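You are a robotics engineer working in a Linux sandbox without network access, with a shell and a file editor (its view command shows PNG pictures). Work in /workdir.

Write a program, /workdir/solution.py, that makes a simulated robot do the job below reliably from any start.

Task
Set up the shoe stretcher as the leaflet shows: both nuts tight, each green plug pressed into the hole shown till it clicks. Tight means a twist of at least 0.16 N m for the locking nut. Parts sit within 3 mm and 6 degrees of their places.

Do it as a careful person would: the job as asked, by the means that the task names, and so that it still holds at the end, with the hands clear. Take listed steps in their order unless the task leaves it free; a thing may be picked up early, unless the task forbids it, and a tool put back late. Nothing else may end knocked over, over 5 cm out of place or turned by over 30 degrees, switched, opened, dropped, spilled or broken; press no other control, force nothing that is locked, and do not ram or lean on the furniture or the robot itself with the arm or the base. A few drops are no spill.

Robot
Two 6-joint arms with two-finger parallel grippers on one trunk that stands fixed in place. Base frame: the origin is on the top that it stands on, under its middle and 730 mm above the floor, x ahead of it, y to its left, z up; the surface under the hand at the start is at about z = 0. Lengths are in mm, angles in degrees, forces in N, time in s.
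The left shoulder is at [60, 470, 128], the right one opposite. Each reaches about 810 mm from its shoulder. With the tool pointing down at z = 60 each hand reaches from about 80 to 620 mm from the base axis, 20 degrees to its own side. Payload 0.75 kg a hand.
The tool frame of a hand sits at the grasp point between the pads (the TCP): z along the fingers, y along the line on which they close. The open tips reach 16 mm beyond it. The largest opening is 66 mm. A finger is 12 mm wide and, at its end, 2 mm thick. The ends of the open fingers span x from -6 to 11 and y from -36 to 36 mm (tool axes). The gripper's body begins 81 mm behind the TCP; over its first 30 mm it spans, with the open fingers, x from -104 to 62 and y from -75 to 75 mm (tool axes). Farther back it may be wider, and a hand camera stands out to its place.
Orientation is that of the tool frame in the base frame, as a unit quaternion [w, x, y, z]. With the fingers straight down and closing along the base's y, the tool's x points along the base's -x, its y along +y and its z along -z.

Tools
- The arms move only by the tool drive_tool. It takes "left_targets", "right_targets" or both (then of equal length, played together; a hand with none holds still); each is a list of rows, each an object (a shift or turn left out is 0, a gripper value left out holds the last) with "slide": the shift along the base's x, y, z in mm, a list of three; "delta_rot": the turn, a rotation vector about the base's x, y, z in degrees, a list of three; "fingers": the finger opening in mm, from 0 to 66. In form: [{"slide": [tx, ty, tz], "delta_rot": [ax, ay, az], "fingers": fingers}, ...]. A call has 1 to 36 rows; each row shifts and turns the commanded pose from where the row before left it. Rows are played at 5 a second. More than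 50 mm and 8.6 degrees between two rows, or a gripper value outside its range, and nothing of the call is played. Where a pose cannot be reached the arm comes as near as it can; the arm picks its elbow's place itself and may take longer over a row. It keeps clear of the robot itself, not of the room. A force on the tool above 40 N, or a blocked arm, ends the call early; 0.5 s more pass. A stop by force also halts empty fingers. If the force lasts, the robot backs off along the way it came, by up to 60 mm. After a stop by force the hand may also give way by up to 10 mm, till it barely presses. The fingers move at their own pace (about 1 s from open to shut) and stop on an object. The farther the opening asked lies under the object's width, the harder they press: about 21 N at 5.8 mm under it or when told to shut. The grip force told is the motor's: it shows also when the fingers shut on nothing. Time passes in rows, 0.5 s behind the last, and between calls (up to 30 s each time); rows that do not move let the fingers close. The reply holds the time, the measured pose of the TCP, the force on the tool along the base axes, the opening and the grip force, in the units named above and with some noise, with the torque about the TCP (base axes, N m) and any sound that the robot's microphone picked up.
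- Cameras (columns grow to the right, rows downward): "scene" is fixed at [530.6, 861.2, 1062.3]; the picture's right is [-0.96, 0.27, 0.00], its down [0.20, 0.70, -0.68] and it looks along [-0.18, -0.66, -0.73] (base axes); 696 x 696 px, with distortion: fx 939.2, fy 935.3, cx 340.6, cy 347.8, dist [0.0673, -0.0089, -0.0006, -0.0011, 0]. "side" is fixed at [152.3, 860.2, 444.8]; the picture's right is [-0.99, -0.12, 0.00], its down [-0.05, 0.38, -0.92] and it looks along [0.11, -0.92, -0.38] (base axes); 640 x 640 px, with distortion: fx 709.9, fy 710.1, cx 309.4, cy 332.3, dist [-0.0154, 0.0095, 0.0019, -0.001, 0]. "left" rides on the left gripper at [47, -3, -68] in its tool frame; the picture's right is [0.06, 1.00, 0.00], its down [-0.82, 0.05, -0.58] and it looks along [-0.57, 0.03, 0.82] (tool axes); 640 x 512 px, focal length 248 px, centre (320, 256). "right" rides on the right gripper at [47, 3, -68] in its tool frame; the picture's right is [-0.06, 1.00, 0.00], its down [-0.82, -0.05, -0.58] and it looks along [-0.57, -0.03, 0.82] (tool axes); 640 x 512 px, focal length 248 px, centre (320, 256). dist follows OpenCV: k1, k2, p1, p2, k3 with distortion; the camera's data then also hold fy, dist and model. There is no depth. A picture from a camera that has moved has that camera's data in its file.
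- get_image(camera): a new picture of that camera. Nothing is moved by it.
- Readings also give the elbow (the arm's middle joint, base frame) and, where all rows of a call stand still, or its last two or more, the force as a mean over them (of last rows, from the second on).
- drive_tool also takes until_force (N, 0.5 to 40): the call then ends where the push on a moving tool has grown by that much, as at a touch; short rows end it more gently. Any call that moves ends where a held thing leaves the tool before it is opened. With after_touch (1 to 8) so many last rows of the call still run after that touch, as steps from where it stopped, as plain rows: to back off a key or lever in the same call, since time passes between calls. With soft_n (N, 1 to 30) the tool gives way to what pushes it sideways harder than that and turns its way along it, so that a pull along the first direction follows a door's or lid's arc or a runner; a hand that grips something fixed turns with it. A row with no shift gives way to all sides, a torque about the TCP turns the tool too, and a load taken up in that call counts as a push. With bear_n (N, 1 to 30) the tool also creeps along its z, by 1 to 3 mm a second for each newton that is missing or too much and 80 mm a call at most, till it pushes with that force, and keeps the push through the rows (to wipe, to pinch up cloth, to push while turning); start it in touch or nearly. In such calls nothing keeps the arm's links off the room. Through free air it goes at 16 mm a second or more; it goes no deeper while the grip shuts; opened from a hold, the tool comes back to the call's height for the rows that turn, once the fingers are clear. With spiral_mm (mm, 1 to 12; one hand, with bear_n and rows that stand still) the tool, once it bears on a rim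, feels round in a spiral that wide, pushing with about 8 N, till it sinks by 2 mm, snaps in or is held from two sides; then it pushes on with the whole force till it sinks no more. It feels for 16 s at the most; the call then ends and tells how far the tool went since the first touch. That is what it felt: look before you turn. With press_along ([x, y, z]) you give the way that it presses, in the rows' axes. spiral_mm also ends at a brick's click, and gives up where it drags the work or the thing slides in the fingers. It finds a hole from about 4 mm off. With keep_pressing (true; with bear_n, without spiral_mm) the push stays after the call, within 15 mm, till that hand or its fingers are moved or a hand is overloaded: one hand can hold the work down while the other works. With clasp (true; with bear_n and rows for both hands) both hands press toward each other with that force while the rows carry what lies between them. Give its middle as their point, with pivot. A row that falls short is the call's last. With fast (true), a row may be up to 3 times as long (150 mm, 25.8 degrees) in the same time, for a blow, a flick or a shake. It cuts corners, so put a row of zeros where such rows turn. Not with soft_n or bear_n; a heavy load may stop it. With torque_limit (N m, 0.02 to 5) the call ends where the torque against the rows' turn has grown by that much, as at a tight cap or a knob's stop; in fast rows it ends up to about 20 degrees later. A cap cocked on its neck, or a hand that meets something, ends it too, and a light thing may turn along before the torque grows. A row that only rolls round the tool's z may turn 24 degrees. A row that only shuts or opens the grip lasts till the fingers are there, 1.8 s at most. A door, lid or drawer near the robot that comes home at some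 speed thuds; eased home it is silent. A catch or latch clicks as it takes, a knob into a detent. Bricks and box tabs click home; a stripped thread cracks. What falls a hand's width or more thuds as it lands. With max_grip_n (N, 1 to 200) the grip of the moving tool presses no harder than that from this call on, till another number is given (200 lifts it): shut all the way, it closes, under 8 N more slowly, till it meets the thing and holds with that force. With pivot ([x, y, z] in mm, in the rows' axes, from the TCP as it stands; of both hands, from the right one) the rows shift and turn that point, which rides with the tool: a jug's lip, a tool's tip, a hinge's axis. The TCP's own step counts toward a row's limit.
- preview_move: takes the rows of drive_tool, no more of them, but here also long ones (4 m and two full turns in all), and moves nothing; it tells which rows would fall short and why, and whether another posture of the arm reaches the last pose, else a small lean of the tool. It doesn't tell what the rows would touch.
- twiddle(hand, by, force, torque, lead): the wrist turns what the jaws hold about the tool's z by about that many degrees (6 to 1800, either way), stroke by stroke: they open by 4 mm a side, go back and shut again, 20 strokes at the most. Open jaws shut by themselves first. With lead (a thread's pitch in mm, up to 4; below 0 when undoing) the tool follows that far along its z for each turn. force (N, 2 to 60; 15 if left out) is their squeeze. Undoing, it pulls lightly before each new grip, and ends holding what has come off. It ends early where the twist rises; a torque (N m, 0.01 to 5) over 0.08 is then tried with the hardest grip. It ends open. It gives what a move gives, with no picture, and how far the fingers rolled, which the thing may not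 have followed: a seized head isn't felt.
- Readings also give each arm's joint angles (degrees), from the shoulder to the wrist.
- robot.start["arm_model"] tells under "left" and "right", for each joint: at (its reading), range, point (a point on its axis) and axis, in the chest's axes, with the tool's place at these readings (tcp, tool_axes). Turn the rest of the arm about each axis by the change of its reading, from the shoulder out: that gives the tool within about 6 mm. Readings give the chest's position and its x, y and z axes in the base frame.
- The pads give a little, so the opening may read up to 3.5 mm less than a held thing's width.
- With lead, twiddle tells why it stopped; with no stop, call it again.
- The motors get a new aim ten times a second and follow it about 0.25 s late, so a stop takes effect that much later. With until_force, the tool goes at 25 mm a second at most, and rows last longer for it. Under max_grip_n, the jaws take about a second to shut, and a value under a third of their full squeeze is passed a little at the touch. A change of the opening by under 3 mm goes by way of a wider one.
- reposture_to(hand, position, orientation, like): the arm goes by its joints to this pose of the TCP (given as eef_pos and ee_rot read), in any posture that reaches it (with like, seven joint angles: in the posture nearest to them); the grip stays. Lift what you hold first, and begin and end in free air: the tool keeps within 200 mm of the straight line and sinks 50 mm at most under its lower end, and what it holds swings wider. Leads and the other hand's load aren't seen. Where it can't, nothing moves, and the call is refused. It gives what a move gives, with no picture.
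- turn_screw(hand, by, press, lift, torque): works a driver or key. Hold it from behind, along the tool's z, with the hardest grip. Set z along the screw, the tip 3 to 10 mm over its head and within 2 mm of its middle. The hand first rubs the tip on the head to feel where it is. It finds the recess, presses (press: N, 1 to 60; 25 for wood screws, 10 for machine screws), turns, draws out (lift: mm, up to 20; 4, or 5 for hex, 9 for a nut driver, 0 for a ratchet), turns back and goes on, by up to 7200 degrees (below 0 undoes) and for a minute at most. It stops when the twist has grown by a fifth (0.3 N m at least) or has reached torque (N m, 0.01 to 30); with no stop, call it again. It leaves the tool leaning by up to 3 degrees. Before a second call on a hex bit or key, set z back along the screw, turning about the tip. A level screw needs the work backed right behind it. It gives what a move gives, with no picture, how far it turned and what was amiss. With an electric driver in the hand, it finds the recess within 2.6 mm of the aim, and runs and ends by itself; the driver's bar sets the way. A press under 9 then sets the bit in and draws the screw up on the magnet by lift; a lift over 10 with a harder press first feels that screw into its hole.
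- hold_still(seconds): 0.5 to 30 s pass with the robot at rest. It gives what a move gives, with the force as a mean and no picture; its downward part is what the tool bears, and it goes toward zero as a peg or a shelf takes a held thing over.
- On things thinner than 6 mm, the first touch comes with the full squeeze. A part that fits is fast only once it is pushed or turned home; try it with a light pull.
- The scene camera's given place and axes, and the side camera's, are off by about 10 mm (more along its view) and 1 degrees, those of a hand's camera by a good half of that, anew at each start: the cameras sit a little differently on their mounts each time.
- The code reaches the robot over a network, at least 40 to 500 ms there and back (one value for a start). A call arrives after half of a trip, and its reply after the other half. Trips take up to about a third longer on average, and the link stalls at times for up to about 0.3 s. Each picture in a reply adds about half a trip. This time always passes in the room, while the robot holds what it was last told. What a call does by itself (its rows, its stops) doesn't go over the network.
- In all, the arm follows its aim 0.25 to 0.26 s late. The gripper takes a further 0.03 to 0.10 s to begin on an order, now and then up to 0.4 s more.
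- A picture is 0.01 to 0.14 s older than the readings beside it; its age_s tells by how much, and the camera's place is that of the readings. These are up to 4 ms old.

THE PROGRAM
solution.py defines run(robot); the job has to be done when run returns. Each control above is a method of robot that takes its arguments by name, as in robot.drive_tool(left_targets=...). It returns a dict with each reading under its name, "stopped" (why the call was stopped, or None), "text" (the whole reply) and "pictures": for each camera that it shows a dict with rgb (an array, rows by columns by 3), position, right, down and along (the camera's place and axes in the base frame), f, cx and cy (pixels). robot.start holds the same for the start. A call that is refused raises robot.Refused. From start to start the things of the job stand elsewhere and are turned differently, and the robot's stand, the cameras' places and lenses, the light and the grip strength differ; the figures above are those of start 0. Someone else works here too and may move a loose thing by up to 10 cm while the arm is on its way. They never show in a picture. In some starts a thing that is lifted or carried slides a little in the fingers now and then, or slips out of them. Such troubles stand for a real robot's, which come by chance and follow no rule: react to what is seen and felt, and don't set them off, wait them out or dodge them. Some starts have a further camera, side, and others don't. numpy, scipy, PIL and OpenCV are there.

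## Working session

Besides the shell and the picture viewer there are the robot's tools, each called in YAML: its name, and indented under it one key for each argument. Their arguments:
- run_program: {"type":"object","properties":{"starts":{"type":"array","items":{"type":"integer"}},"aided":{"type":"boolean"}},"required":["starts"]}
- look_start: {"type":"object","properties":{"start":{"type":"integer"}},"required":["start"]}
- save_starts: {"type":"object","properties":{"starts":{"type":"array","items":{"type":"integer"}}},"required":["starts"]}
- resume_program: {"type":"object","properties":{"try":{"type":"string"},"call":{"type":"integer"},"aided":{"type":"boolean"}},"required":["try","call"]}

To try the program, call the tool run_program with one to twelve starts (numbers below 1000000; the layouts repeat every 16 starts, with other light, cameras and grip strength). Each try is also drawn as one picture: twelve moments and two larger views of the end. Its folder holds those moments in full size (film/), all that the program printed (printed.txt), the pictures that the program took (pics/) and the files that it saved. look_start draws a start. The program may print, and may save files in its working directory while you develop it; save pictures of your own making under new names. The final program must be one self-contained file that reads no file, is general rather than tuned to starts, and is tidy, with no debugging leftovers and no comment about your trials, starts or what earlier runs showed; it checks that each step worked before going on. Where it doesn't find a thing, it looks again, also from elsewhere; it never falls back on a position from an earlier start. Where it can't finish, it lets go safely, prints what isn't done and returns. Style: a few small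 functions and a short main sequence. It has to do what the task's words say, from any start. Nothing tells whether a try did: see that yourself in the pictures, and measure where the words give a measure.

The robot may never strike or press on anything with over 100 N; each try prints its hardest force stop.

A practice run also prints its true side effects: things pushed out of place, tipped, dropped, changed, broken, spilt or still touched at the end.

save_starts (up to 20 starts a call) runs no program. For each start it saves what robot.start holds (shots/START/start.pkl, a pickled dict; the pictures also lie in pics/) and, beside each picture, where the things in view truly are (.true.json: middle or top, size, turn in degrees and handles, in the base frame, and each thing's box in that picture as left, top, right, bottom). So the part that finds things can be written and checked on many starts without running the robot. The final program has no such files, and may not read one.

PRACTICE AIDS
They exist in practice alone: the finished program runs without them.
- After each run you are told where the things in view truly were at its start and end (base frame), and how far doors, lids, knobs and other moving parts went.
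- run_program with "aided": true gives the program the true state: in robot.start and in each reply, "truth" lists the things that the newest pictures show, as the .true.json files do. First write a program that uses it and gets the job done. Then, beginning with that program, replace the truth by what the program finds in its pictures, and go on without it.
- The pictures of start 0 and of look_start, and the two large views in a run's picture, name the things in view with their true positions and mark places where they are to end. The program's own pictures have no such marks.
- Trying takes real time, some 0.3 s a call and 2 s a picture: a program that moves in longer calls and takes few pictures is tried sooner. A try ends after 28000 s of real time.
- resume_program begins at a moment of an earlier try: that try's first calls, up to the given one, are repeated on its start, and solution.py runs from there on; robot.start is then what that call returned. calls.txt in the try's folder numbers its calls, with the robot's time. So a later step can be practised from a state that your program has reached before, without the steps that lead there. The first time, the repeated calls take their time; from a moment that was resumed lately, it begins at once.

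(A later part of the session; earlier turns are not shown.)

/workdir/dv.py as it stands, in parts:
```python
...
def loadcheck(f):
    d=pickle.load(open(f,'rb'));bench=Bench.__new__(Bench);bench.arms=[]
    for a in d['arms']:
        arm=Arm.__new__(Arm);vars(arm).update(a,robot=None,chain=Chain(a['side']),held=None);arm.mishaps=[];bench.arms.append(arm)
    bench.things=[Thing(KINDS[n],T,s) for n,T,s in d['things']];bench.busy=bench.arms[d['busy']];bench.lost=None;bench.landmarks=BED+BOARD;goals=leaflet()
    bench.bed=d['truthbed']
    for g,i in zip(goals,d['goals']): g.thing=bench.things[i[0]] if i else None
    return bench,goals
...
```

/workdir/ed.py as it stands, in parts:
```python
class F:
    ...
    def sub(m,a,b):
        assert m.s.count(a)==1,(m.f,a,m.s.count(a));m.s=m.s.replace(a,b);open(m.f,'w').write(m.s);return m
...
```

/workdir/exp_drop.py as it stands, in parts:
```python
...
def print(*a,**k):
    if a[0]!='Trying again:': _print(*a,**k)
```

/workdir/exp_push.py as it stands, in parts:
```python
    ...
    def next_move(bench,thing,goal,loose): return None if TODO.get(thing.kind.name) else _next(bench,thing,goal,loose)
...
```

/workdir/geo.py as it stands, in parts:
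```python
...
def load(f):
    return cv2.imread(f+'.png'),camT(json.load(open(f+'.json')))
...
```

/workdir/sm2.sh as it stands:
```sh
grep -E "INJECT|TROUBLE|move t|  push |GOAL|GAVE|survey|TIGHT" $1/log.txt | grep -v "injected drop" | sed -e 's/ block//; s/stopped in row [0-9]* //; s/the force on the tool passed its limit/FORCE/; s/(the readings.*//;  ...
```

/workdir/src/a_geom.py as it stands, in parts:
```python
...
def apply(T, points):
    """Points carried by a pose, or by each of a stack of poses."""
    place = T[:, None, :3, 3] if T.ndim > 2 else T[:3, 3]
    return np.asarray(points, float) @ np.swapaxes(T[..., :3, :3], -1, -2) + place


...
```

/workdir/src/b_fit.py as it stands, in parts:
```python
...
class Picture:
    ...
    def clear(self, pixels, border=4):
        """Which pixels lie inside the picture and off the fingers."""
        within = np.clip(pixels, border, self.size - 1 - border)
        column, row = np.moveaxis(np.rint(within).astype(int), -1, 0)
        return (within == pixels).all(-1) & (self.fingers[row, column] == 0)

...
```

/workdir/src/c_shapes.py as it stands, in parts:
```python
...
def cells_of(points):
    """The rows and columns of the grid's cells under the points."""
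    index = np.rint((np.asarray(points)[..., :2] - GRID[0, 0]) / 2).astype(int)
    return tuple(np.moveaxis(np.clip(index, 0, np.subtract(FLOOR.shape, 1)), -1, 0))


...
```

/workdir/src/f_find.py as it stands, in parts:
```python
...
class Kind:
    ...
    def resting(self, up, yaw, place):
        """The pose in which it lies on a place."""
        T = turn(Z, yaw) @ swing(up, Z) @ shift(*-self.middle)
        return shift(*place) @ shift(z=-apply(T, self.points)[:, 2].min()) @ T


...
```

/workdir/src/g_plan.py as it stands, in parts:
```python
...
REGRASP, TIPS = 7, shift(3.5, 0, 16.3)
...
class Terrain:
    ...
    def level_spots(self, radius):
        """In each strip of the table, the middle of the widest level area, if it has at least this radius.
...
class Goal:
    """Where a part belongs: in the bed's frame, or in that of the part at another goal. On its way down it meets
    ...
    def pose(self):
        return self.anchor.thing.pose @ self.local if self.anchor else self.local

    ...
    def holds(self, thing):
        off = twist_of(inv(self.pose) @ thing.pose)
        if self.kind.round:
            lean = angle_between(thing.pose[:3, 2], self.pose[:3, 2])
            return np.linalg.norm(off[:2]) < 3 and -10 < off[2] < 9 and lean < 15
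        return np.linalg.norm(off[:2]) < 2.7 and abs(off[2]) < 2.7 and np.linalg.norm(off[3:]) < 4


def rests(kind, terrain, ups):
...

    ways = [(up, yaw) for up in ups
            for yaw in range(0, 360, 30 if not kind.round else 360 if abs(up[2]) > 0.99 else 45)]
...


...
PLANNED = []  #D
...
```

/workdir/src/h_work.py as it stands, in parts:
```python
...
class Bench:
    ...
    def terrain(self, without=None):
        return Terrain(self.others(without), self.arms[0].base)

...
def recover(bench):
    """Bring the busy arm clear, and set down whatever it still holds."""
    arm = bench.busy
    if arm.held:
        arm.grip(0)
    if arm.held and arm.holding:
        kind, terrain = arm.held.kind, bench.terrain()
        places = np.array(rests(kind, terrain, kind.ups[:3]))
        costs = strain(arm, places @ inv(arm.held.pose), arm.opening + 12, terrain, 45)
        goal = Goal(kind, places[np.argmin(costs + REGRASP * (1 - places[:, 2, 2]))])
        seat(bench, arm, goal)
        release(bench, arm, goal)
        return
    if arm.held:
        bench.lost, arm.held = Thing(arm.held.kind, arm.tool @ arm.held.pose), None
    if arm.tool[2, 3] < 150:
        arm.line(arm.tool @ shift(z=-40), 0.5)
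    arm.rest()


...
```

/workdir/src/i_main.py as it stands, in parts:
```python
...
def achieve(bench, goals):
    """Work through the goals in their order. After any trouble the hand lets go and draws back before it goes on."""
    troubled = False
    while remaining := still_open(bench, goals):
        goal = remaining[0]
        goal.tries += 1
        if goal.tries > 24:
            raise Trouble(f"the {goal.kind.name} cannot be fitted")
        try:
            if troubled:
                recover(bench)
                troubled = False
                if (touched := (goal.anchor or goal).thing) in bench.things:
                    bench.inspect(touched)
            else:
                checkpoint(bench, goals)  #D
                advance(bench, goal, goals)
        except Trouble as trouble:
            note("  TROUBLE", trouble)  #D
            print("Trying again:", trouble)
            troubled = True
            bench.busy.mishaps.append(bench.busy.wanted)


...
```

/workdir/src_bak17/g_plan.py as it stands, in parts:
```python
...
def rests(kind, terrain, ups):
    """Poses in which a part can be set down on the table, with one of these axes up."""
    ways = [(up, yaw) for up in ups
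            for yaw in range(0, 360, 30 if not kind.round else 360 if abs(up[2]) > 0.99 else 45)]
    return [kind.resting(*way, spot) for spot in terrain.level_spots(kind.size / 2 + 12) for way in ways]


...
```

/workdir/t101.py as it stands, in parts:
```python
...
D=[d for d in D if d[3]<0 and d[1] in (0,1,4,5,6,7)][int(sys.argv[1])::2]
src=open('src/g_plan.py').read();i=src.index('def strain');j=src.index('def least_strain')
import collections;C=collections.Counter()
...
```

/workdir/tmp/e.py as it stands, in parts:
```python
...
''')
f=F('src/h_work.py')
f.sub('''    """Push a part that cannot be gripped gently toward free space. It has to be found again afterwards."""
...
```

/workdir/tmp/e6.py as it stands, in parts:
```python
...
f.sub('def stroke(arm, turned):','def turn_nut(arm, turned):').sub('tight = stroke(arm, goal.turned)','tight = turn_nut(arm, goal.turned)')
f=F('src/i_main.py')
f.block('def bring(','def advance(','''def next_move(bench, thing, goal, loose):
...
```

```bash
cd /workdir && cp -r src src_bak17 && cat > tmp/e1.py <<'E'
from ed import F
f=F('src/g_plan.py')
f.sub('''    """Poses in which a part can be set down on the table, with one of these axes up."""
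    ways = [(up, yaw) for up in ups
            for yaw in range(0, 360, 30 if not kind.round else 360 if abs(up[2]) > 0.99 else 45)]
    return [kind.resting(*way, spot) for spot in terrain.level_spots(kind.size / 2 + 12) for way in ways]
''','''    """Poses in which a part can be set down on level and free ground, with one of these axes up."""
    def fits(T):
        cells = cells_of(apply(T, kind.skin))
        return kind.round or terrain.heights[-1][cells].max() == terrain.heights[0][cells].min()

    ways = [(up, yaw) for up in ups
            for yaw in range(0, 360, 30 if not kind.round else 360 if abs(up[2]) > 0.99 else 45)]
    spots = terrain.level_spots(min(kind.size / 2 + 12, 40))
    return list(filter(fits, (kind.resting(*way, spot) for spot in spots for way in ways)))
''')
E
cat ed.py; PYTHONPATH=. python3 tmp/e1.py; cat > t104.py <<'E'
from dv import *
for f in sys.argv[1:]:
    bench,goals=loadcheck(f)
    goals=goals[:2]+goals[4:8]
    d=pickle.load(open(f,'rb'))
    for g,i in zip(goals,d['goals']): g.thing=None
    if d['lost']: continue
    for goal in goals:
        P=[t for t in bench.things if t.kind is goal.kind]
        if not P or goal.holds(P[0]) or (P[0].tilt<4 and P[0].middle[2]<42 and abs(P[0].middle[0])<100): continue
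        thing=P[0];t0=time.time()
        loose=[t for t in bench.things if not any(g.kind is t.kind and g.holds(t) for g in goals)]
        m=next_move(bench,thing,goal,loose)
        print(f.split('/')[1][4:],f.split('/')[-1][5:-4],thing.kind.name,thing.middle.round(),'tilt %.0f'%thing.tilt,'->',m and (m[0].name,np.round(PLANNED,1),m[3].pose[:3,3].round(),m[3].pose[2,:3].round()),'%.1fs'%(time.time()-t0),flush=True)
E
(python3 t104.py $(ls -v runs/042_start161/check*.pkl) $(ls -v runs/042_start156/check*.pkl) > o0.txt 2>&1 &  python3 t104.py $(ls -v runs/042_start158/check*.pkl) > o1.txt 2>&1; wait); cat o0.txt o1.txt | sed 's/array//g; s/  */ /g' | cut -c1-170
```

```text
class F:
    def __init__(m,f): m.f=f;m.s=open(f).read()
    def sub(m,a,b):
        assert m.s.count(a)==1,(m.f,a,m.s.count(a));m.s=m.s.replace(a,b);open(m.f,'w').write(m.s);return m
    def block(m,a,b,new):
        i=m.s.index(a);j=m.s.index(b,i) if b else len(m.s);m.s=m.s[:i]+new+m.s[j:];open(m.f,'w').write(m.s);return m
start161 63 pale heel block [157. 195. 37.] tilt 95 -> ('left', ([ 35.8, 1.1, 0.3, -61. , 3. ]), ([-22., 312., 38.]), ([ 0., -1., 0.])) 3.9s
start161 102 pale heel block [-42. 312. 37.] tilt 90 -> ('left', ([ 27.2, 2.5, 3.1, -75.4, 3. ]), ([-42., 294., 43.]), ([1., 0., 0.])) 4.3s
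start161 151 pale heel block [-41. 313. 43.] tilt 90 -> ('left', ([14.5, 2.8, 2.6, 45. , 0. ]), ([-30., 334., 12.]), ([-0., 0., 1.])) 4.6s
start161 314 long pale toe block [-10. 172. 31.] tilt 90 -> ('left', ([ 27.5, 5.7, 6.2, -40. , 3. ]), ([-62., 340., 12.]), ([-1., -0., 0.])) 2.4s
start161 339 long pale toe block [ 20. 201. 30.] tilt 89 -> ('left', ([ 23.2, 3.7, 3.9, -35. , 2. ]), ([-23., 340., 12.]), ([-1., -0., 0.])) 2.3s
start161 366 long pale toe block [ 36. 189. 30.] tilt 90 -> ('left', ([ 21.3, 1.8, 3.9, -35. , 2. ]), ([-23., 340., 12.]), ([-1., -0., 0.])) 2.1s
start161 394 long pale toe block [ 50. 200. 30.] tilt 88 -> ('left', ([28.5, 0.1, 0.1, -0. , 2. ]), ([ 15., 362., 12.]), ([ 0., -1., 0.])) 2.0s
start161 423 long pale toe block [ 36. 192. 31.] tilt 88 -> ('left', ([ 23.9, 4.4, 3.9, -35. , 2. ]), ([-23., 340., 12.]), ([-1., -0., 0.])) 2.0s
start161 453 long pale toe block [ 67. 206. 30.] tilt 89 -> ('left', ([28.6, 0.1, 0.1, 5. , 2. ]), ([ 15., 362., 12.]), ([ 0., -1., 0.])) 1.9s
start161 478 long pale toe block [ 35. 191. 30.] tilt 89 -> ('left', ([ 23.8, 4.3, 3.9, -35. , 2. ]), ([-23., 340., 12.]), ([-1., -0., 0.])) 1.9s
start161 506 long pale toe block [ 7. 204. 31.] tilt 89 -> ('left', ([ 23.5, 4. , 3.9, -35. , 2. ]), ([-23., 340., 12.]), ([-1., -0., 0.])) 1.9s
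start161 526 long pale toe block [ 7. 204. 31.] tilt 89 -> ('left', ([36.3, 4.9, 3.3, 15. , 3. ]), ([ 70., 308., 12.]), ([-0., -1., 0.])) 1.9s
start161 526 short pale toe block [ 33. 254. 30.] tilt 86 -> ('left', ([35.2, 4.2, 3. , -0. , 3. ]), ([-26., 256., 50.]), ([ 0., -1., 0.])) 2.4s
start161 573 long pale toe block [ 7. 204. 31.] tilt 89 -> ('left', ([ 22.1, 4.8, 1.6, -55. , 2. ]), ([-255., 97., -0.]), ([-1., -0., 0.])) 1.8s
start161 573 short pale toe block [ -1. 317. 72.] tilt 90 -> ('left', ([ 8.8, 4.1, 4.7, 35. , 0. ]), ([10., 81., 40.]), ([0., 0., 1.])) 3.7s
start161 616 long pale toe block [ 7. 204. 31.] tilt 89 -> ('left', ([ 22.4, 4.5, 1.6, -55. , 2. ]), ([-32., 320., 12.]), ([-1., -0., 0.])) 2.6s
start161 638 long pale toe block [ 7. 204. 31.] tilt 89 -> ('left', ([ 23.1, 4.5, 1.6, -55. , 2. ]), ([-32., 320., 12.]), ([-1., -0., 0.])) 3.1s
start161 638 long dark toe block [-58. 0. 47.] tilt 92 -> ('right', ([ 22.6, 2.9, 4.1, -60.1, 2. ]), ([ -44., -348., 12.]), ([-1., 0., 0.])) 2.7s
start161 657 long pale toe block [ 7. 204. 31.] tilt 89 -> ('left', ([ 23.2, 4.5, 1.6, -55. , 2. ]), ([-32., 320., 12.]), ([-1., -0., 0.])) 3.0s
start161 657 long dark toe block [-58. 0. 47.] tilt 93 -> ('right', ([ 22.5, 2.9, 4.1, -60.1, 2. ]), ([ -44., -348., 12.]), ([-1., 0., 0.])) 2.6s
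start161 697 long pale toe block [ 7. 204. 31.] tilt 89 -> ('left', ([ 22.4, 4.5, 1.6, -55. , 2. ]), ([-255., 97., -0.]), ([-1., -0., 0.])) 2.6s
start161 697 long dark toe block [ -3. 314. 82.] tilt 90 -> ('left', ([11.9, 3.4, 8.6, 40. , 0. ]), ([ 10., -63., 40.]), ([0., 0., 1.])) 4.1s
start161 744 long pale toe block [ 7. 204. 31.] tilt 89 -> ('left', ([ 22.3, 4.5, 1.6, -55. , 2. ]), ([-32., 320., 12.]), ([-1., -0., 0.])) 2.8s
start161 766 long pale toe block [ 7. 204. 31.] tilt 89 -> ('left', ([ 22.3, 4.5, 1.6, -55. , 2. ]), ([-32., 320., 12.]), ([-1., -0., 0.])) 2.8s
start161 766 short dark toe block [-46. -94. 77.] tilt 6 -> None 0.2s
start161 790 long pale toe block [ 7. 204. 31.] tilt 89 -> ('left', ([ 22.3, 4.5, 1.6, -55. , 2. ]), ([-32., 320., 12.]), ([-1., -0., 0.])) 2.8s
start161 790 short dark toe block [-16. -96. 76.] tilt 9 -> ('right', ([3.9, 2.3, 1.6, 5. , 1. ]), ([ 10., -81., 40.]), ([-0., 0., 1.])) 0.1s
start156 45 short dark toe block [ 152. -291. 38.] tilt 0 -> ('right', ([ 0.1, 0.1, 0. , -0. , 0. ]), ([ 10., -81., 40.]), ([0., 0., 1.])) 0.1s
start156 90 short dark toe block [ 152. -291. 38.] tilt 0 -> ('right', ([ 0.1, 0.1, 0. , -0. , 0. ]), ([ 10., -81., 40.]), ([0., 0., 1.])) 0.1s
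start156 101 short dark toe block [ 152. -291. 38.] tilt 0 -> ('right', ([ 0.1, 0.1, 0. , -0. , 0. ]), ([ 10., -81., 40.]), ([0., 0., 1.])) 0.1s
start156 121 dark heel block [ 96. -110. 60.] tilt 1 -> None 0.2s
start156 121 short dark toe block [ 152. -291. 38.] tilt 0 -> ('right', ([ 0.1, 0.1, 0. , -0. , 0. ]), ([ 10., -81., 40.]), ([0., 0., 1.])) 0.1s
start156 182 short dark toe block [ 152. -291. 38.] tilt 0 -> ('right', ([ 0.1, 0.1, 0. , -0. , 0. ]), ([ 10., -81., 40.]), ([0., 0., 1.])) 0.1s
start156 224 dark heel block [ 88. -131. 45.] tilt 169 -> ('right', ([ 35.7, 4.1, 0.1, -170. , 0. ]), ([-227., -122., 40.]), ([ 0., -0., -1.])) 3.3s
start156 224 short dark toe block [ 152. -291. 38.] tilt 0 -> ('right', ([ 0.1, 0.1, 0. , -0. , 0. ]), ([ 10., -81., 40.]), ([0., 0., 1.])) 0.1s
start156 292 dark heel block [ 227. -154. 28.] tilt 89 -> None 0.2s
start156 292 short dark toe block [ 152. -291. 38.] tilt 0 -> ('right', ([ 0.1, 0.1, 0. , -0. , 0. ]), ([ 10., -81., 40.]), ([0., 0., 1.])) 0.1s
start156 304 dark heel block [ 65. -141. 46.] tilt 28 -> None 0.2s
start156 304 short dark toe block [ 152. -291. 38.] tilt 0 -> ('right', ([ 0.1, 0.1, 0. , -0. , 0. ]), ([ 10., -81., 40.]), ([0., 0., 1.])) 0.1s
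start156 326 dark heel block [ 96. -147. 43.] tilt 39 -> None 0.2s
start156 326 short dark toe block [ 152. -291. 38.] tilt 0 -> ('right', ([ 0.1, 0.1, 0. , -0. , 0. ]), ([ 10., -81., 40.]), ([0., 0., 1.])) 0.1s
start156 354 dark heel block [ 118. -149. 41.] tilt 34 -> None 0.2s
start156 354 short dark toe block [ 152. -291. 38.] tilt 0 -> ('right', ([ 0.1, 0.1, 0. , -0. , 0. ]), ([ 10., -81., 40.]), ([0., 0., 1.])) 0.1s
start156 427 dark heel block [ 161. -148. 39.] tilt 19 -> ('right', ([ 1.8, 0.7, 1. , 15. , 0. ]), ([ 95., -72., 40.]), ([0., 0., 1.])) 0.1s
start156 427 short dark toe block [ 152. -291. 38.] tilt 0 -> ('right', ([ 0.1, 0.1, 0. , -0. , 0. ]), ([ 10., -81., 40.]), ([0., 0., 1.])) 0.1s
start156 452 dark heel block [ 161. -148. 39.] tilt 19 -> ('right', ([ 1.8, 0.7, 1. , 15. , 0. ]), ([ 95., -72., 40.]), ([0., 0., 1.])) 0.1s
start156 452 long pale toe block [-58. -1. 47.] tilt 92 -> ('left', ([ 22.3, 2.7, 4. , -145. , 2. ]), ([-239., -75., 0.]), ([-1., 0., 0.])) 2.3s
start156 452 short dark toe block [ 152. -291. 38.] tilt 0 -> ('right', ([ 0.1, 0.1, 0. , -0. , 0. ]), ([ 10., -81., 40.]), ([0., 0., 1.])) 0.1s
start156 634 dark heel block [ 161. -148. 39.] tilt 19 -> ('right', ([ 1.8, 0.7, 1. , 15. , 0. ]), ([ 95., -72., 40.]), ([0., 0., 1.])) 0.1s
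start156 634 long pale toe block [ 61. -304. 30.] tilt 92 -> ('right', ([ 28.3, 0.1, 0. , -116.6, 2. ]), ([ 100., -329., 50.]), ([0., 1., 0.])) 2.2s
start156 634 short dark toe block [ 152. -291. 38.] tilt 0 -> ('right', ([14.1, 7.1, 7. , -0. , 5. ]), ([ 10., -81., 40.]), ([0., 0., 1.])) 0.6s
start156 671 dark heel block [ 161. -148. 39.] tilt 19 -> ('right', ([ 1.8, 0.7, 1. , 15. , 0. ]), ([ 95., -72., 40.]), ([0., 0., 1.])) 0.1s
start156 671 long pale toe block [ 42. -301. 30.] tilt 92 -> ('right', ([ 21.1, 1.6, 3.9, -119.9, 2. ]), ([ 55., -303., 12.]), ([-1., 0., 0.])) 2.2s
start156 671 short dark toe block [ 152. -291. 38.] tilt 0 -> ('right', ([ 0.1, 0.1, 0. , -0. , 0. ]), ([ 10., -81., 40.]), ([0., 0., 1.])) 0.1s
start156 707 dark heel block [ 161. -148. 39.] tilt 19 -> ('right', ([ 1.8, 0.7, 1. , 15. , 0. ]), ([ 95., -72., 40.]), ([0., 0., 1.])) 0.0s
start156 707 long pale toe block [ 40. -300. 81.] tilt 90 -> ('right', ([ 8.6, 3.9, 4.7, -35. , 0. ]), ([10., 63., 40.]), ([-0., 0., 1.])) 3.1s
start156 707 short dark toe block [ 152. -291. 38.] tilt 0 -> ('right', ([ 0.1, 0.1, 0. , -0. , 0. ]), ([ 10., -81., 40.]), ([0., 0., 1.])) 0.1s
start156 777 dark heel block [ 161. -148. 39.] tilt 19 -> ('right', ([ 1.8, 0.7, 1. , 15. , 0. ]), ([ 95., -72., 40.]), ([0., 0., 1.])) 0.1s
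start156 777 short dark toe block [ 152. -291. 38.] tilt 0 -> ('right', ([ 0.1, 0.1, 0. , -0. , 0. ]), ([ 10., -81., 40.]), ([0., 0., 1.])) 0.1s
start156 799 dark heel block [ 161. -148. 39.] tilt 19 -> ('right', ([ 1.8, 0.7, 1. , 15. , 0. ]), ([ 95., -72., 40.]), ([0., 0., 1.])) 0.1s
start156 799 short dark toe block [ 152. -291. 38.] tilt 0 -> ('right', ([ 0.1, 0.1, 0. , -0. , 0. ]), ([ 10., -81., 40.]), ([0., 0., 1.])) 0.1s
start156 837 dark heel block [ 161. -148. 39.] tilt 19 -> ('right', ([ 1.8, 0.7, 1. , 15. , 0. ]), ([ 95., -72., 40.]), ([0., 0., 1.])) 0.1s
start156 837 short dark toe block [ 152. -291. 38.] tilt 0 -> ('right', ([ 0.1, 0.1, 0. , -0. , 0. ]), ([ 10., -81., 40.]), ([0., 0., 1.])) 0.1s
start156 860 dark heel block [ 161. -148. 39.] tilt 19 -> ('right', ([ 1.8, 0.7, 1. , 15. , 0. ]), ([ 95., -72., 40.]), ([0., 0., 1.])) 0.1s
start156 860 long dark toe block [-61. -81. 73.] tilt 23 -> ('right', ([ 8.4, 8.4, 0. , -0. , 0. ]), ([ 10., -63., 40.]), ([0., 0., 1.])) 1.2s
start156 860 short dark toe block [ 152. -291. 38.] tilt 0 -> None 3.7s
start156 915 dark heel block [ 161. -148. 39.] tilt 19 -> ('right', ([ 1.8, 0.7, 1. , 15. , 0. ]), ([ 95., -72., 40.]), ([0., 0., 1.])) 0.1s
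start156 915 short dark toe block [ 152. -291. 38.] tilt 0 -> ('right', ([ 0.6, 0.1, 0.6, -0. , 0. ]), ([ 10., -81., 40.]), ([0., 0., 1.])) 0.1s
start156 935 dark heel block [ 161. -148. 39.] tilt 19 -> ('right', ([ 1.8, 0.7, 1. , 15. , 0. ]), ([ 95., -72., 40.]), ([0., 0., 1.])) 0.1s
start156 935 short dark toe block [-52. -91. 77.] tilt 6 -> None 0.2s
start156 961 dark heel block [ 161. -148. 39.] tilt 19 -> ('right', ([ 1.8, 0.7, 1. , 15. , 0. ]), ([ 95., -72., 40.]), ([0., 0., 1.])) 0.1s
start156 961 short dark toe block [-27. -90. 77.] tilt 6 -> None 0.2s
start156 987 dark heel block [ 161. -148. 39.] tilt 19 -> ('right', ([ 1.8, 0.7, 1. , 15. , 0. ]), ([ 95., -72., 40.]), ([0., 0., 1.])) 0.1s
start156 987 short dark toe block [ -4. -85. 76.] tilt 4 -> ('right', ([14.7, 7.4, 7.3, -0. , 5. ]), ([ 10., -81., 40.]), ([0., 0., 1.])) 1.4s
start158 45 long pale toe block [-214. 51. 27.] tilt 1 -> ('left', ([ 0.2, 0. , 0.1, -0. , 0. ]), ([10., 63., 40.]), ([0., 0., 1.])) 0.1s
start158 100 long pale toe block [-214. 51. 27.] tilt 1 -> ('left', ([ 0.2, 0. , 0.2, -0. , 0. ]), ([10., 63., 40.]), ([0., 0., 1.])) 0.1s
start158 159 dark heel block [ 97. -161. 36.] tilt 173 -> None 0.2s
start158 159 long pale toe block [-214. 51. 27.] tilt 1 -> ('left', ([ 0.2, 0. , 0.1, -0. , 0. ]), ([10., 63., 40.]), ([0., 0., 1.])) 0.1s
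start158 190 dark heel block [ 137. -162. 33.] tilt 169 -> ('right', ([ 33.9, 2.2, 0. , 175. , 0. ]), ([-239., -106., 40.]), ([ 0., 0., -1.])) 2.9s
start158 190 long pale toe block [-214. 51. 27.] tilt 1 -> ('left', ([ 0.2, 0. , 0.1, -0. , 0. ]), ([10., 63., 40.]), ([0., 0., 1.])) 0.1s
start158 220 dark heel block [ 158. -166. 32.] tilt 178 -> ('right', ([ 32. , 0.2, 0.1, 170. , 0. ]), ([-239., -106., 40.]), ([ 0., -0., -1.])) 3.2s
start158 220 long pale toe block [-214. 51. 27.] tilt 1 -> ('left', ([ 0.2, 0. , 0.1, -0. , 0. ]), ([10., 63., 40.]), ([0., 0., 1.])) 0.1s
start158 265 dark heel block [-238. -103. 21.] tilt 179 -> ('left', ([ 24.7, 2.8, 2.6, 135. , 0. ]), ([-40., 319., 43.]), ([1., 0., 0.])) 3.0s
start158 265 long pale toe block [-214. 51. 27.] tilt 1 -> ('left', ([ 0.2, 0. , 0.1, -0. , 0. ]), ([10., 63., 40.]), ([0., 0., 1.])) 0.1s
start158 297 dark heel block [-32. 337. 43.] tilt 90 -> ('left', ([ 12.4, 3.3, 2.1, -40. , 0. ]), ([-239., -106., 0.]), ([0., 0., 1.])) 3.3s
start158 297 long pale toe block [-214. 51. 27.] tilt 1 -> ('left', ([ 0.1, 0. , 0.1, -0. , 0. ]), ([10., 63., 40.]), ([0., 0., 1.])) 0.1s
start158 335 dark heel block [-239. -105. 20.] tilt 0 -> ('right', ([ 0., 0., 0., -0., 0.]), ([ 95., -72., 40.]), ([0., 0., 1.])) 0.1s
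start158 335 long pale toe block [-214. 51. 27.] tilt 1 -> ('left', ([ 0.1, 0. , 0.1, -0. , 0. ]), ([10., 63., 40.]), ([0., 0., 1.])) 0.1s
start158 391 long pale toe block [-214. 51. 27.] tilt 1 -> ('left', ([ 0.1, 0. , 0.1, -0. , 0. ]), ([10., 63., 40.]), ([0., 0., 1.])) 0.1s
start158 415 long pale toe block [-65. 77. 69.] tilt 85 -> ('left', ([ 21.3, 3.1, 2.6, -45. , 2. ]), ([-62., 340., 12.]), ([-1., 0., 0.])) 2.1s
start158 442 long pale toe block [-38. 101. 70.] tilt 86 -> ('left', ([ 21.1, 2.3, 3.2, -40. , 2. ]), ([-56., 355., 12.]), ([-1., -0., 0.])) 2.1s
start158 468 long pale toe block [-44. 79. 69.] tilt 85 -> ('left', ([ 21.2, 3. , 2.6, -45. , 2. ]), ([-62., 340., 12.]), ([-1., 0., 0.])) 1.9s
start158 496 long pale toe block [-39. 79. 69.] tilt 85 -> ('left', ([ 21.2, 3.1, 2.6, -45. , 2. ]), ([-62., 340., 12.]), ([-1., 0., 0.])) 1.9s
start158 522 long pale toe block [-40. 179. 30.] tilt 98 -> ('left', ([ 22.1, 2.7, 3.9, -119.9, 2. ]), ([-11., 362., 12.]), ([-1., 0., 0.])) 1.8s
start158 552 long pale toe block [-42. 185. 30.] tilt 92 -> ('left', ([ 21.9, 2.4, 3.9, -119.9, 2. ]), ([-11., 362., 12.]), ([-1., 0., 0.])) 1.7s
start158 581 long pale toe block [-21. 200. 30.] tilt 92 -> ('left', ([ 22.4, 2.9, 3.9, -119.9, 2. ]), ([-11., 362., 12.]), ([-1., 0., 0.])) 1.7s
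start158 611 long pale toe block [-29. 195. 30.] tilt 92 -> ('left', ([ 22.5, 3.1, 3.9, -119.9, 2. ]), ([-11., 362., 12.]), ([-1., 0., 0.])) 1.8s
start158 629 long pale toe block [-29. 195. 30.] tilt 92 -> ('left', ([ 22.5, 3.1, 3.9, -119.9, 2. ]), ([-19., 290., 12.]), ([-1., 0., 0.])) 2.1s
start158 629 short pale toe block [ 3. 120. 60.] tilt 40 -> ('right', ([28.2, 25.1, 3.2, 5. , 1. ]), ([10., 81., 40.]), ([-0., 0., 1.])) 2.6s
start158 657 long pale toe block [-29. 195. 30.] tilt 92 -> ('left', ([ 22.8, 3.3, 3.9, -119.9, 2. ]), ([-19., 290., 12.]), ([-1., 0., 0.])) 2.0s
start158 657 short pale toe block [-23. 119. 60.] tilt 45 -> None 0.2s
start158 685 long pale toe block [-29. 195. 30.] tilt 92 -> ('left', ([ 22.5, 3.1, 3.9, -119.9, 2. ]), ([-19., 290., 12.]), ([-1., 0., 0.])) 2.1s
start158 685 short pale toe block [ -0. 119. 59.] tilt 52 -> None 0.2s
start158 728 long pale toe block [-29. 195. 30.] tilt 92 -> ('left', ([ 22.5, 3. , 3.9, -119.9, 2. ]), ([-17., 366., 12.]), ([-1., 0., 0.])) 1.8s
start158 728 short pale toe block [ 38. 303. 31.] tilt 90 -> ('left', ([ 21. , 2.7, 2.7, -135. , 2. ]), ([ 19., 260., 12.]), ([-1., -0., 0.])) 3.2s
start158 771 long pale toe block [-29. 195. 30.] tilt 92 -> ('left', ([ 22.7, 3.2, 3.9, -119.9, 2. ]), ([ 56., 344., 12.]), ([-1., 0., 0.])) 2.2s
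start158 771 short pale toe block [ 1. 311. 72.] tilt 90 -> ('left', ([ 8.6, 3.9, 4.7, -35. , 0. ]), ([10., 81., 40.]), ([-0., 0., 1.])) 4.9s
start158 810 long pale toe block [-29. 195. 30.] tilt 92 -> ('left', ([ 23.3, 3.2, 3.9, -119.9, 2. ]), ([ 26., 297., 12.]), ([-1., 0., 0.])) 2.6s
start158 815 long pale toe block [-29. 195. 30.] tilt 92 -> ('left', ([ 23.3, 3.2, 3.9, -119.9, 2. ]), ([ 26., 297., 12.]), ([-1., 0., 0.])) 2.6s
start158 833 long pale toe block [-29. 195. 30.] tilt 92 -> ('left', ([ 23.3, 3.2, 3.9, -119.9, 2. ]), ([ 26., 297., 12.]), ([-1., 0., 0.])) 2.7s
start158 833 long dark toe block [ -19. -215. 29.] tilt 96 -> ('right', ([ 28.5, 7.1, 5.7, -61.3, 3. ]), ([ -74., -318., 12.]), ([-1., 0., 0.])) 2.5s
start158 861 long pale toe block [-29. 195. 30.] tilt 92 -> ('left', ([ 23.3, 3.2, 3.9, -119.9, 2. ]), ([ 26., 297., 12.]), ([-1., 0., 0.])) 2.5s
start158 861 long dark toe block [ -4. -193. 30.] tilt 100 -> ('right', ([ 22.6, 3.2, 3.9, -35. , 2. ]), ([ -34., -346., 12.]), ([-1., -0., 0.])) 2.2s
start158 889 long pale toe block [-29. 195. 30.] tilt 92 -> ('left', ([ 23.3, 3.2, 3.9, -119.9, 2. ]), ([ 26., 297., 12.]), ([-1., 0., 0.])) 2.2s
start158 889 long dark toe block [ 18. -181. 29.] tilt 107 -> ('right', ([ 31.5, 9. , 6.9, -35. , 3. ]), ([ -34., -346., 12.]), ([-1., -0., 0.])) 2.2s
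start158 915 long pale toe block [-29. 195. 30.] tilt 92 -> ('left', ([ 23.3, 3.2, 3.9, -119.9, 2. ]), ([ 26., 297., 12.]), ([-1., 0., 0.])) 2.3s
start158 915 long dark toe block [ 67. -176. 28.] tilt 110 -> ('right', ([35.7, 7.5, 0. , -0. , 2. ]), ([-241., -46., 38.]), ([ 0., -1., 0.])) 2.1s
start158 945 long pale toe block [-29. 195. 30.] tilt 92 -> ('left', ([ 23.3, 3.2, 3.9, -119.9, 2. ]), ([ 26., 297., 12.]), ([-1., 0., 0.])) 2.2s
start158 945 long dark toe block [ 86. -182. 28.] tilt 104 -> ('right', ([31.5, 3.3, 0. , -0. , 2. ]), ([-241., -46., 38.]), ([ 0., -1., 0.])) 2.2s
start158 974 long pale toe block [-29. 195. 30.] tilt 92 -> ('left', ([ 23.3, 3.2, 3.9, -119.9, 2. ]), ([ 26., 297., 12.]), ([-1., 0., 0.])) 2.1s
start158 974 long dark toe block [ 42. -196. 30.] tilt 92 -> ('right', ([ 21.3, 1.6, 4.1, -60.1, 2. ]), ([ -70., -318., 12.]), ([-1., 0., 0.])) 1.9s
```

```bash
cd /workdir && sh sm2.sh runs/042_start156 125 | sed -n 4,34p; echo ------; sh sm2.sh runs/042_start165 125 | sed -n 2,30p
```

```text
move t141 dark heel right [ 0. 0. 0. -0. 0.] [ 63. -355. 31.] -> [ 95. -72. 40.] tilt 1
TROUBLE the dark heel is not where it was
survey 0 [('dark heel', 69, -295, 31, 0, 0.95)]
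move t162 dark heel right [ 0.5 0.3 0.2 -0. 0. ] [ 69. -295. 31.] -> [ 95. -72. 40.] tilt 1
INJECT dark heel swing [ 96. -111. 130.]
survey 0 [('dark heel', 96, -110, 60, 0, 0.92)]
push dark heel right 1.9 [ 96. -110. 60.] [-26. -25. 0.] z [-0.1 0.1 -0.99] y [0.71 0.71 0. ]
TROUBLE the dark heel cannot be gripped
survey 0 []
survey 1 []
survey 2 []
survey 0 [('long dark toe', 30, -188, 38, 0, 1.03), ('short dark toe block', 152, -291, 38, 0, 0.95), ('long pale toe block'
survey 1 [('long dark toe', 30, -188, 38, 0, 1.03), ('short dark toe block', 152, -291, 38, 0, 0.95), ('long pale toe block'
push dark heel right 8.2 [ 91. -129. 44.] [-43. 0. 0.] z [-0. -0.03 -1. ] y [-1. 0. 0.]
TROUBLE the dark heel cannot be gripped
survey 0 []
survey 1 []
survey 2 [('dark heel', 227, -154, 28, 89, 0.61)]
TROUBLE the dark heel is not where it was
survey 0 [('dark heel', 65, -141, 46, 28, 0.89)]
push dark heel right 6.1 [ 65. -142. 48.] [42. 8. 0.] z [ 0.17 0.04 -0.98] y [-0.26 0.97 0. ]
TROUBLE the dark heel cannot be gripped
survey 0 [('dark heel', 96, -147, 43, 39, 0.88)]
push dark heel right 6.5 [ 96. -147. 44.] [36. -1. 0.] z [ 0.1 -0. -0.99] y [-0. -1. 0.]
TROUBLE the dark heel cannot be gripped
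survey 0 [('dark heel', 118, -149, 41, 33, 0.9)]
push dark heel right 8.4 [ 118. -150. 42.] [55. -6. 0.] z [ 0. 0.14 -0.99] y [ 1. -0. 0.]
TROUBLE the dark heel cannot be gripped
GAVE UP the dark heel cannot be fitted
survey 0 []
survey 1 []
------
move t91 pale heel left [ 2.5 0.6 1.9 15. 0. ] [ 62. 355. 31.] -> [95. 72. 40.] tilt 1
INJECT pale heel swing [147. 161. 148.]
survey 0 []
survey 1 []
survey 2 [('pale heel', 180, 223, 26, 15, 0.64)]
TROUBLE the pale heel is not where it was
survey 0 [('pale heel', 178, 222, 25, 160, 0.81)]
push pale heel left 21.2 [178. 223. 25.] [ -8. -55. 0.] z [ 0.17 -0.17 -0.97] y [0.71 0.71 0. ]
TROUBLE the pale heel cannot be gripped
survey 0 []
survey 1 []
survey 2 [('pale heel', 176, 182, 26, 160, 0.88)]
push pale heel left 22.6 [177. 183. 26.] [ -2. -43. 0.] z [ 0.3 -0.08 -0.95] y [-0.26 -0.97 0. ]
TROUBLE the pale heel cannot be gripped
survey 0 [('pale heel', 175, 153, 27, 160, 0.9)]
push pale heel left 22.3 [176. 154. 27.] [-0. 56. 0.] z [ 0.3 -0.08 -0.95] y [0.26 0.97 0. ]
TROUBLE the pale heel cannot be gripped
survey 0 []
survey 1 [('pale heel', 177, 196, 26, 161, 0.85)]
push pale heel left 26.9 [178. 197. 26.] [ -1. -36. 0.] z [ 0.15 0.09 -0.98] y [-0.5 0.87 0. ]
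TROUBLE the pale heel cannot be gripped
survey 0 []
survey 1 []
survey 2 [('pale heel', 177, 171, 26, 169, 0.62)]
push pale heel left 27.9 [178. 173. 26.] [ -1. -36. 0.] z [ 0.2 -0.35 -0.91] y [0.87 0.5 0. ]
TROUBLE the pale heel cannot be gripped
survey 0 [('pale heel', 175, 150, 27, 161, 0.86)]
push pale heel left 20.6 [176. 151. 27.] [-10. 55. 0.] z [ 0.3 -0.08 -0.95] y [-0.26 -0.97 0. ]
TROUBLE the pale heel cannot be gripped
```

```bash
cd /workdir && cat > tmp/e2.py <<'E'
from ed import F
F('src/h_work.py').sub("goal = Goal(kind, places[np.argmin(costs + REGRASP * (1 - places[:, 2, 2]))])","goal = Goal(kind, places[np.argmin(costs + REGRASP * (1 - places[:, 2, 2]))], clear=30)")
F('src/h_work.py').sub('"""Bring the busy arm clear, and set down whatever it still holds."""','"""Bring the busy arm clear. Whatever it still holds may have slid, and is set down by feel from higher up."""')
F('src/i_main.py').sub("goal.tries > 24","goal.tries > 45")
E
PYTHONPATH=. python3 tmp/e2.py; sh sm2.sh runs/042_start162 115 | tail -12; echo ------; sh sm2.sh runs/042_start165 115 | tail -12; echo -----; sh sm2.sh runs/042_start155 115 | grep -v CHECK | head -24
```

```text
survey 2 []
survey 0 [('short dark toe', 40, -267, 38, 0, 0.96), ('plug', -197, 83, 15, 1, 1.04), ('plug', -202, 264, 15, 4, 1
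survey 1 [('short dark toe', 40, -267, 38, 0, 0.96), ('plug', -197, 83, 15, 1, 1.04), ('plug', -202, 264, 15, 4, 1
push long dark toe right 0.3 [ -59. -130. 51.] [49. 8. 0.] z [ 0. 0. -1.] y [-0.97 0.26 0. ]
TROUBLE the long dark toe cannot be gripped
survey 0 [('long dark toe', -33, -132, 51, 121, 0.97)]
push long dark toe right 1.3 [ -33. -132. 51.] [-63. -4. 0.] z [ 0.01 0.03 -1. ] y [-0.97 0.26 0. ]
TROUBLE the long dark toe cannot be gripped
survey 0 []
note('GAVE UP',t);print('GAVE UP',t);recover(bench);achieve(bench,goals)
return bench.survey()
File "solution.py", line 1306, in survey
------
TROUBLE the short dark toe cannot be gripped
survey 0 [('short dark toe', -64, -84, 75, 3, 0.92)]
push short dark toe right 3.8 [-65. -84. 77.] [46. -2. 0.] z [ 0. -0. -1.] y [0.5 0.87 0. ]
TROUBLE the short dark toe cannot be gripped
survey 0 [('short dark toe', -41, -82, 76, 3, 0.94)]
push short dark toe right 5.5 [-41. -82. 76.] [-58. 1. 0.] z [ 0. 0.21 -0.98] y [-1. 0. 0.]
TROUBLE the short dark toe cannot be gripped
survey 0 [('short dark toe', -90, -82, 71, 14, 0.92)]
push short dark toe right 5.6 [-90. -83. 71.] [-46. 1. 0.] z [ 0. 0.17 -0.98] y [ 1. -0. 0.]
TROUBLE the short dark toe cannot be gripped
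survey 0 [('short dark toe', -119, -83, 62, 17, 1.0)]
note('GAVE UP',t);print('GAVE UP',t);recover(bench);achieve(bench,goals)
-----
survey 0 [('dark heel', 62, -356, 32, 1, 0.9), ('short dark toe block', 40, -267, 37, 0, 1.02), ('long dark toe bl
move t91 pale heel left [ 2.8 0.6 2.3 15. 0. ] [ 62. 355. 32.] -> [95. 72. 40.] tilt 1
TROUBLE the pale heel is not where it was
survey 0 [('pale heel', 4, 334, 31, 1, 0.89)]
move t124 pale heel left [ 2.9 0.3 2.6 -15. 0. ] [ 4. 334. 31.] -> [95. 72. 40.] tilt 1
INJECT pale heel swing [116. 117. 156.]
survey 0 []
survey 1 []
survey 2 [('pale heel', -270, 688, 30, 88, 0.66)]
TROUBLE the pale heel is not where it was
survey 0 []
survey 1 [('pale heel', 185, 176, 29, 146, 0.84)]
move t376 pale heel left [ 46.4 12. 0.1 -170. 0. ] [186. 177. 30.] -> [ 2. 284. 52.] tilt 142
move t426 pale heel left [ 27.5 3.6 2. 130. 0. ] [ -3. 286. 29.] -> [ 20. 284. 43.] tilt 177
TROUBLE the pale heel is not where it was
survey 0 [('pale heel', -1, 283, 32, 0, 0.9)]
move t448 pale heel left [ 3.1 1. 2.1 20. 0. ] [ -1. 283. 32.] -> [95. 72. 40.] tilt 1
GOAL pale heel t532
move t532 dark heel right [ 0. 0. 0. -0. 0.] [ 62. -356. 32.] -> [ 95. -72. 40.] tilt 1
GOAL dark heel t601
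move t601 long pale toe left [ 0.3 0.1 0.2 -5. 0. ] [ 29. 188. 37.] -> [10. 63. 40.] tilt 1
TROUBLE the long pale toe has moved
move t613 long pale toe left [0.5 0.2 0.3 5. 0. ] [ 29. 193. 38.] -> [10. 63. 40.] tilt 1
INJECT long pale toe over [-58. 41. 99.]
```

```bash
cd /workdir && head -22 src/a_geom.py && cat t102.sh t102.py
```

```text
"""Set up the shoe stretcher: heel blocks, locking nuts, toe blocks and plugs, in the leaflet's order.

The hand cameras find the bed and the parts by fitting their shapes to the edges in the pictures. Every picture of the
bed also corrects the arm's readings, so all the work is done in the bed's frame. Each part is picked up, looked at in
the hand, lowered into its place by sight and feel, made fast, and looked at again. The main sequence is at the end.
"""
import contextlib
import copy
import functools
import itertools

import cv2
import numpy as np
from scipy.spatial import ConvexHull
from scipy.spatial.transform import Rotation

cv2.setNumThreads(1)
X, Y, Z = np.eye(3)


# ---------------------------------------------------------------- poses (4 x 4 matrices; mm and degrees)

(timeout 570 python3 t102.py 0 "$@" > o0.txt 2>&1 &  timeout 570 python3 t102.py 1 "$@" > o1.txt 2>&1; wait)
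# closed loop: pushes (quasi-static) until grippable
from dv import *
from t95 import scene
from t94 import feasible
from t100 import settle
import collections
D=[d for f in (1,2) for d in pickle.load(open('tmp/drops%d.pkl'%f,'rb'))]
k=KINDS['long dark toe block'];D.append((11,6,shift(-57,12,47)@turn(Z,-9)@turn(X,-90)@shift(*-k.middle),-1))
G=eval(sys.argv[2]);ONLY=eval(sys.argv[3]) if len(sys.argv)>3 else range(999)
D=[(n,*d) for n,d in enumerate(D) if d[3]<0 and d[1] in G and n in ONLY][::-1][int(sys.argv[1])::2];C=collections.Counter()
def grippable(arms,t,things):
    ter=Terrain(things,arms[0].base,6)
    return min(strain(a,t.pose@grasps_of(t.kind,gr),gr.opening,ter,45).min() for a in arms for gr in t.kind.grips)<np.inf
for n,s,gi,T,r in D:
    arms,things,loose,g,t=scene(s,gi,T);k=t.kind;hist='';res='loop'
    for p in range(5):
        hist+=' %s t%.0f'%(t.middle.round().astype(int),t.tilt)
        if g.holds(t) or grippable(arms,t,things): res=p;break
        W=list(pushes(arms,t,things))
        if not W: res='stuck';break
        c,arm,tool,stroke=min(W,key=lambda w:w[0]+2*(p+1)*np.random.rand());hist+=' >%s'%stroke[:2].round().astype(int);arm.mishaps.append(tool@shift(z=-45))
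        t=Thing(k,settle(k,t.pose,things,unit(stroke),(tool@TIPS)[:3,3]+stroke));t=t.squared() if k.round else t
    C[k.name.split()[-2] if 'block' in k.name else k.name,str(res)]+=1
    if res in('stuck','loop'): print(n,gi,res,hist[:120],flush=True)
print(sorted(C.items()))
```

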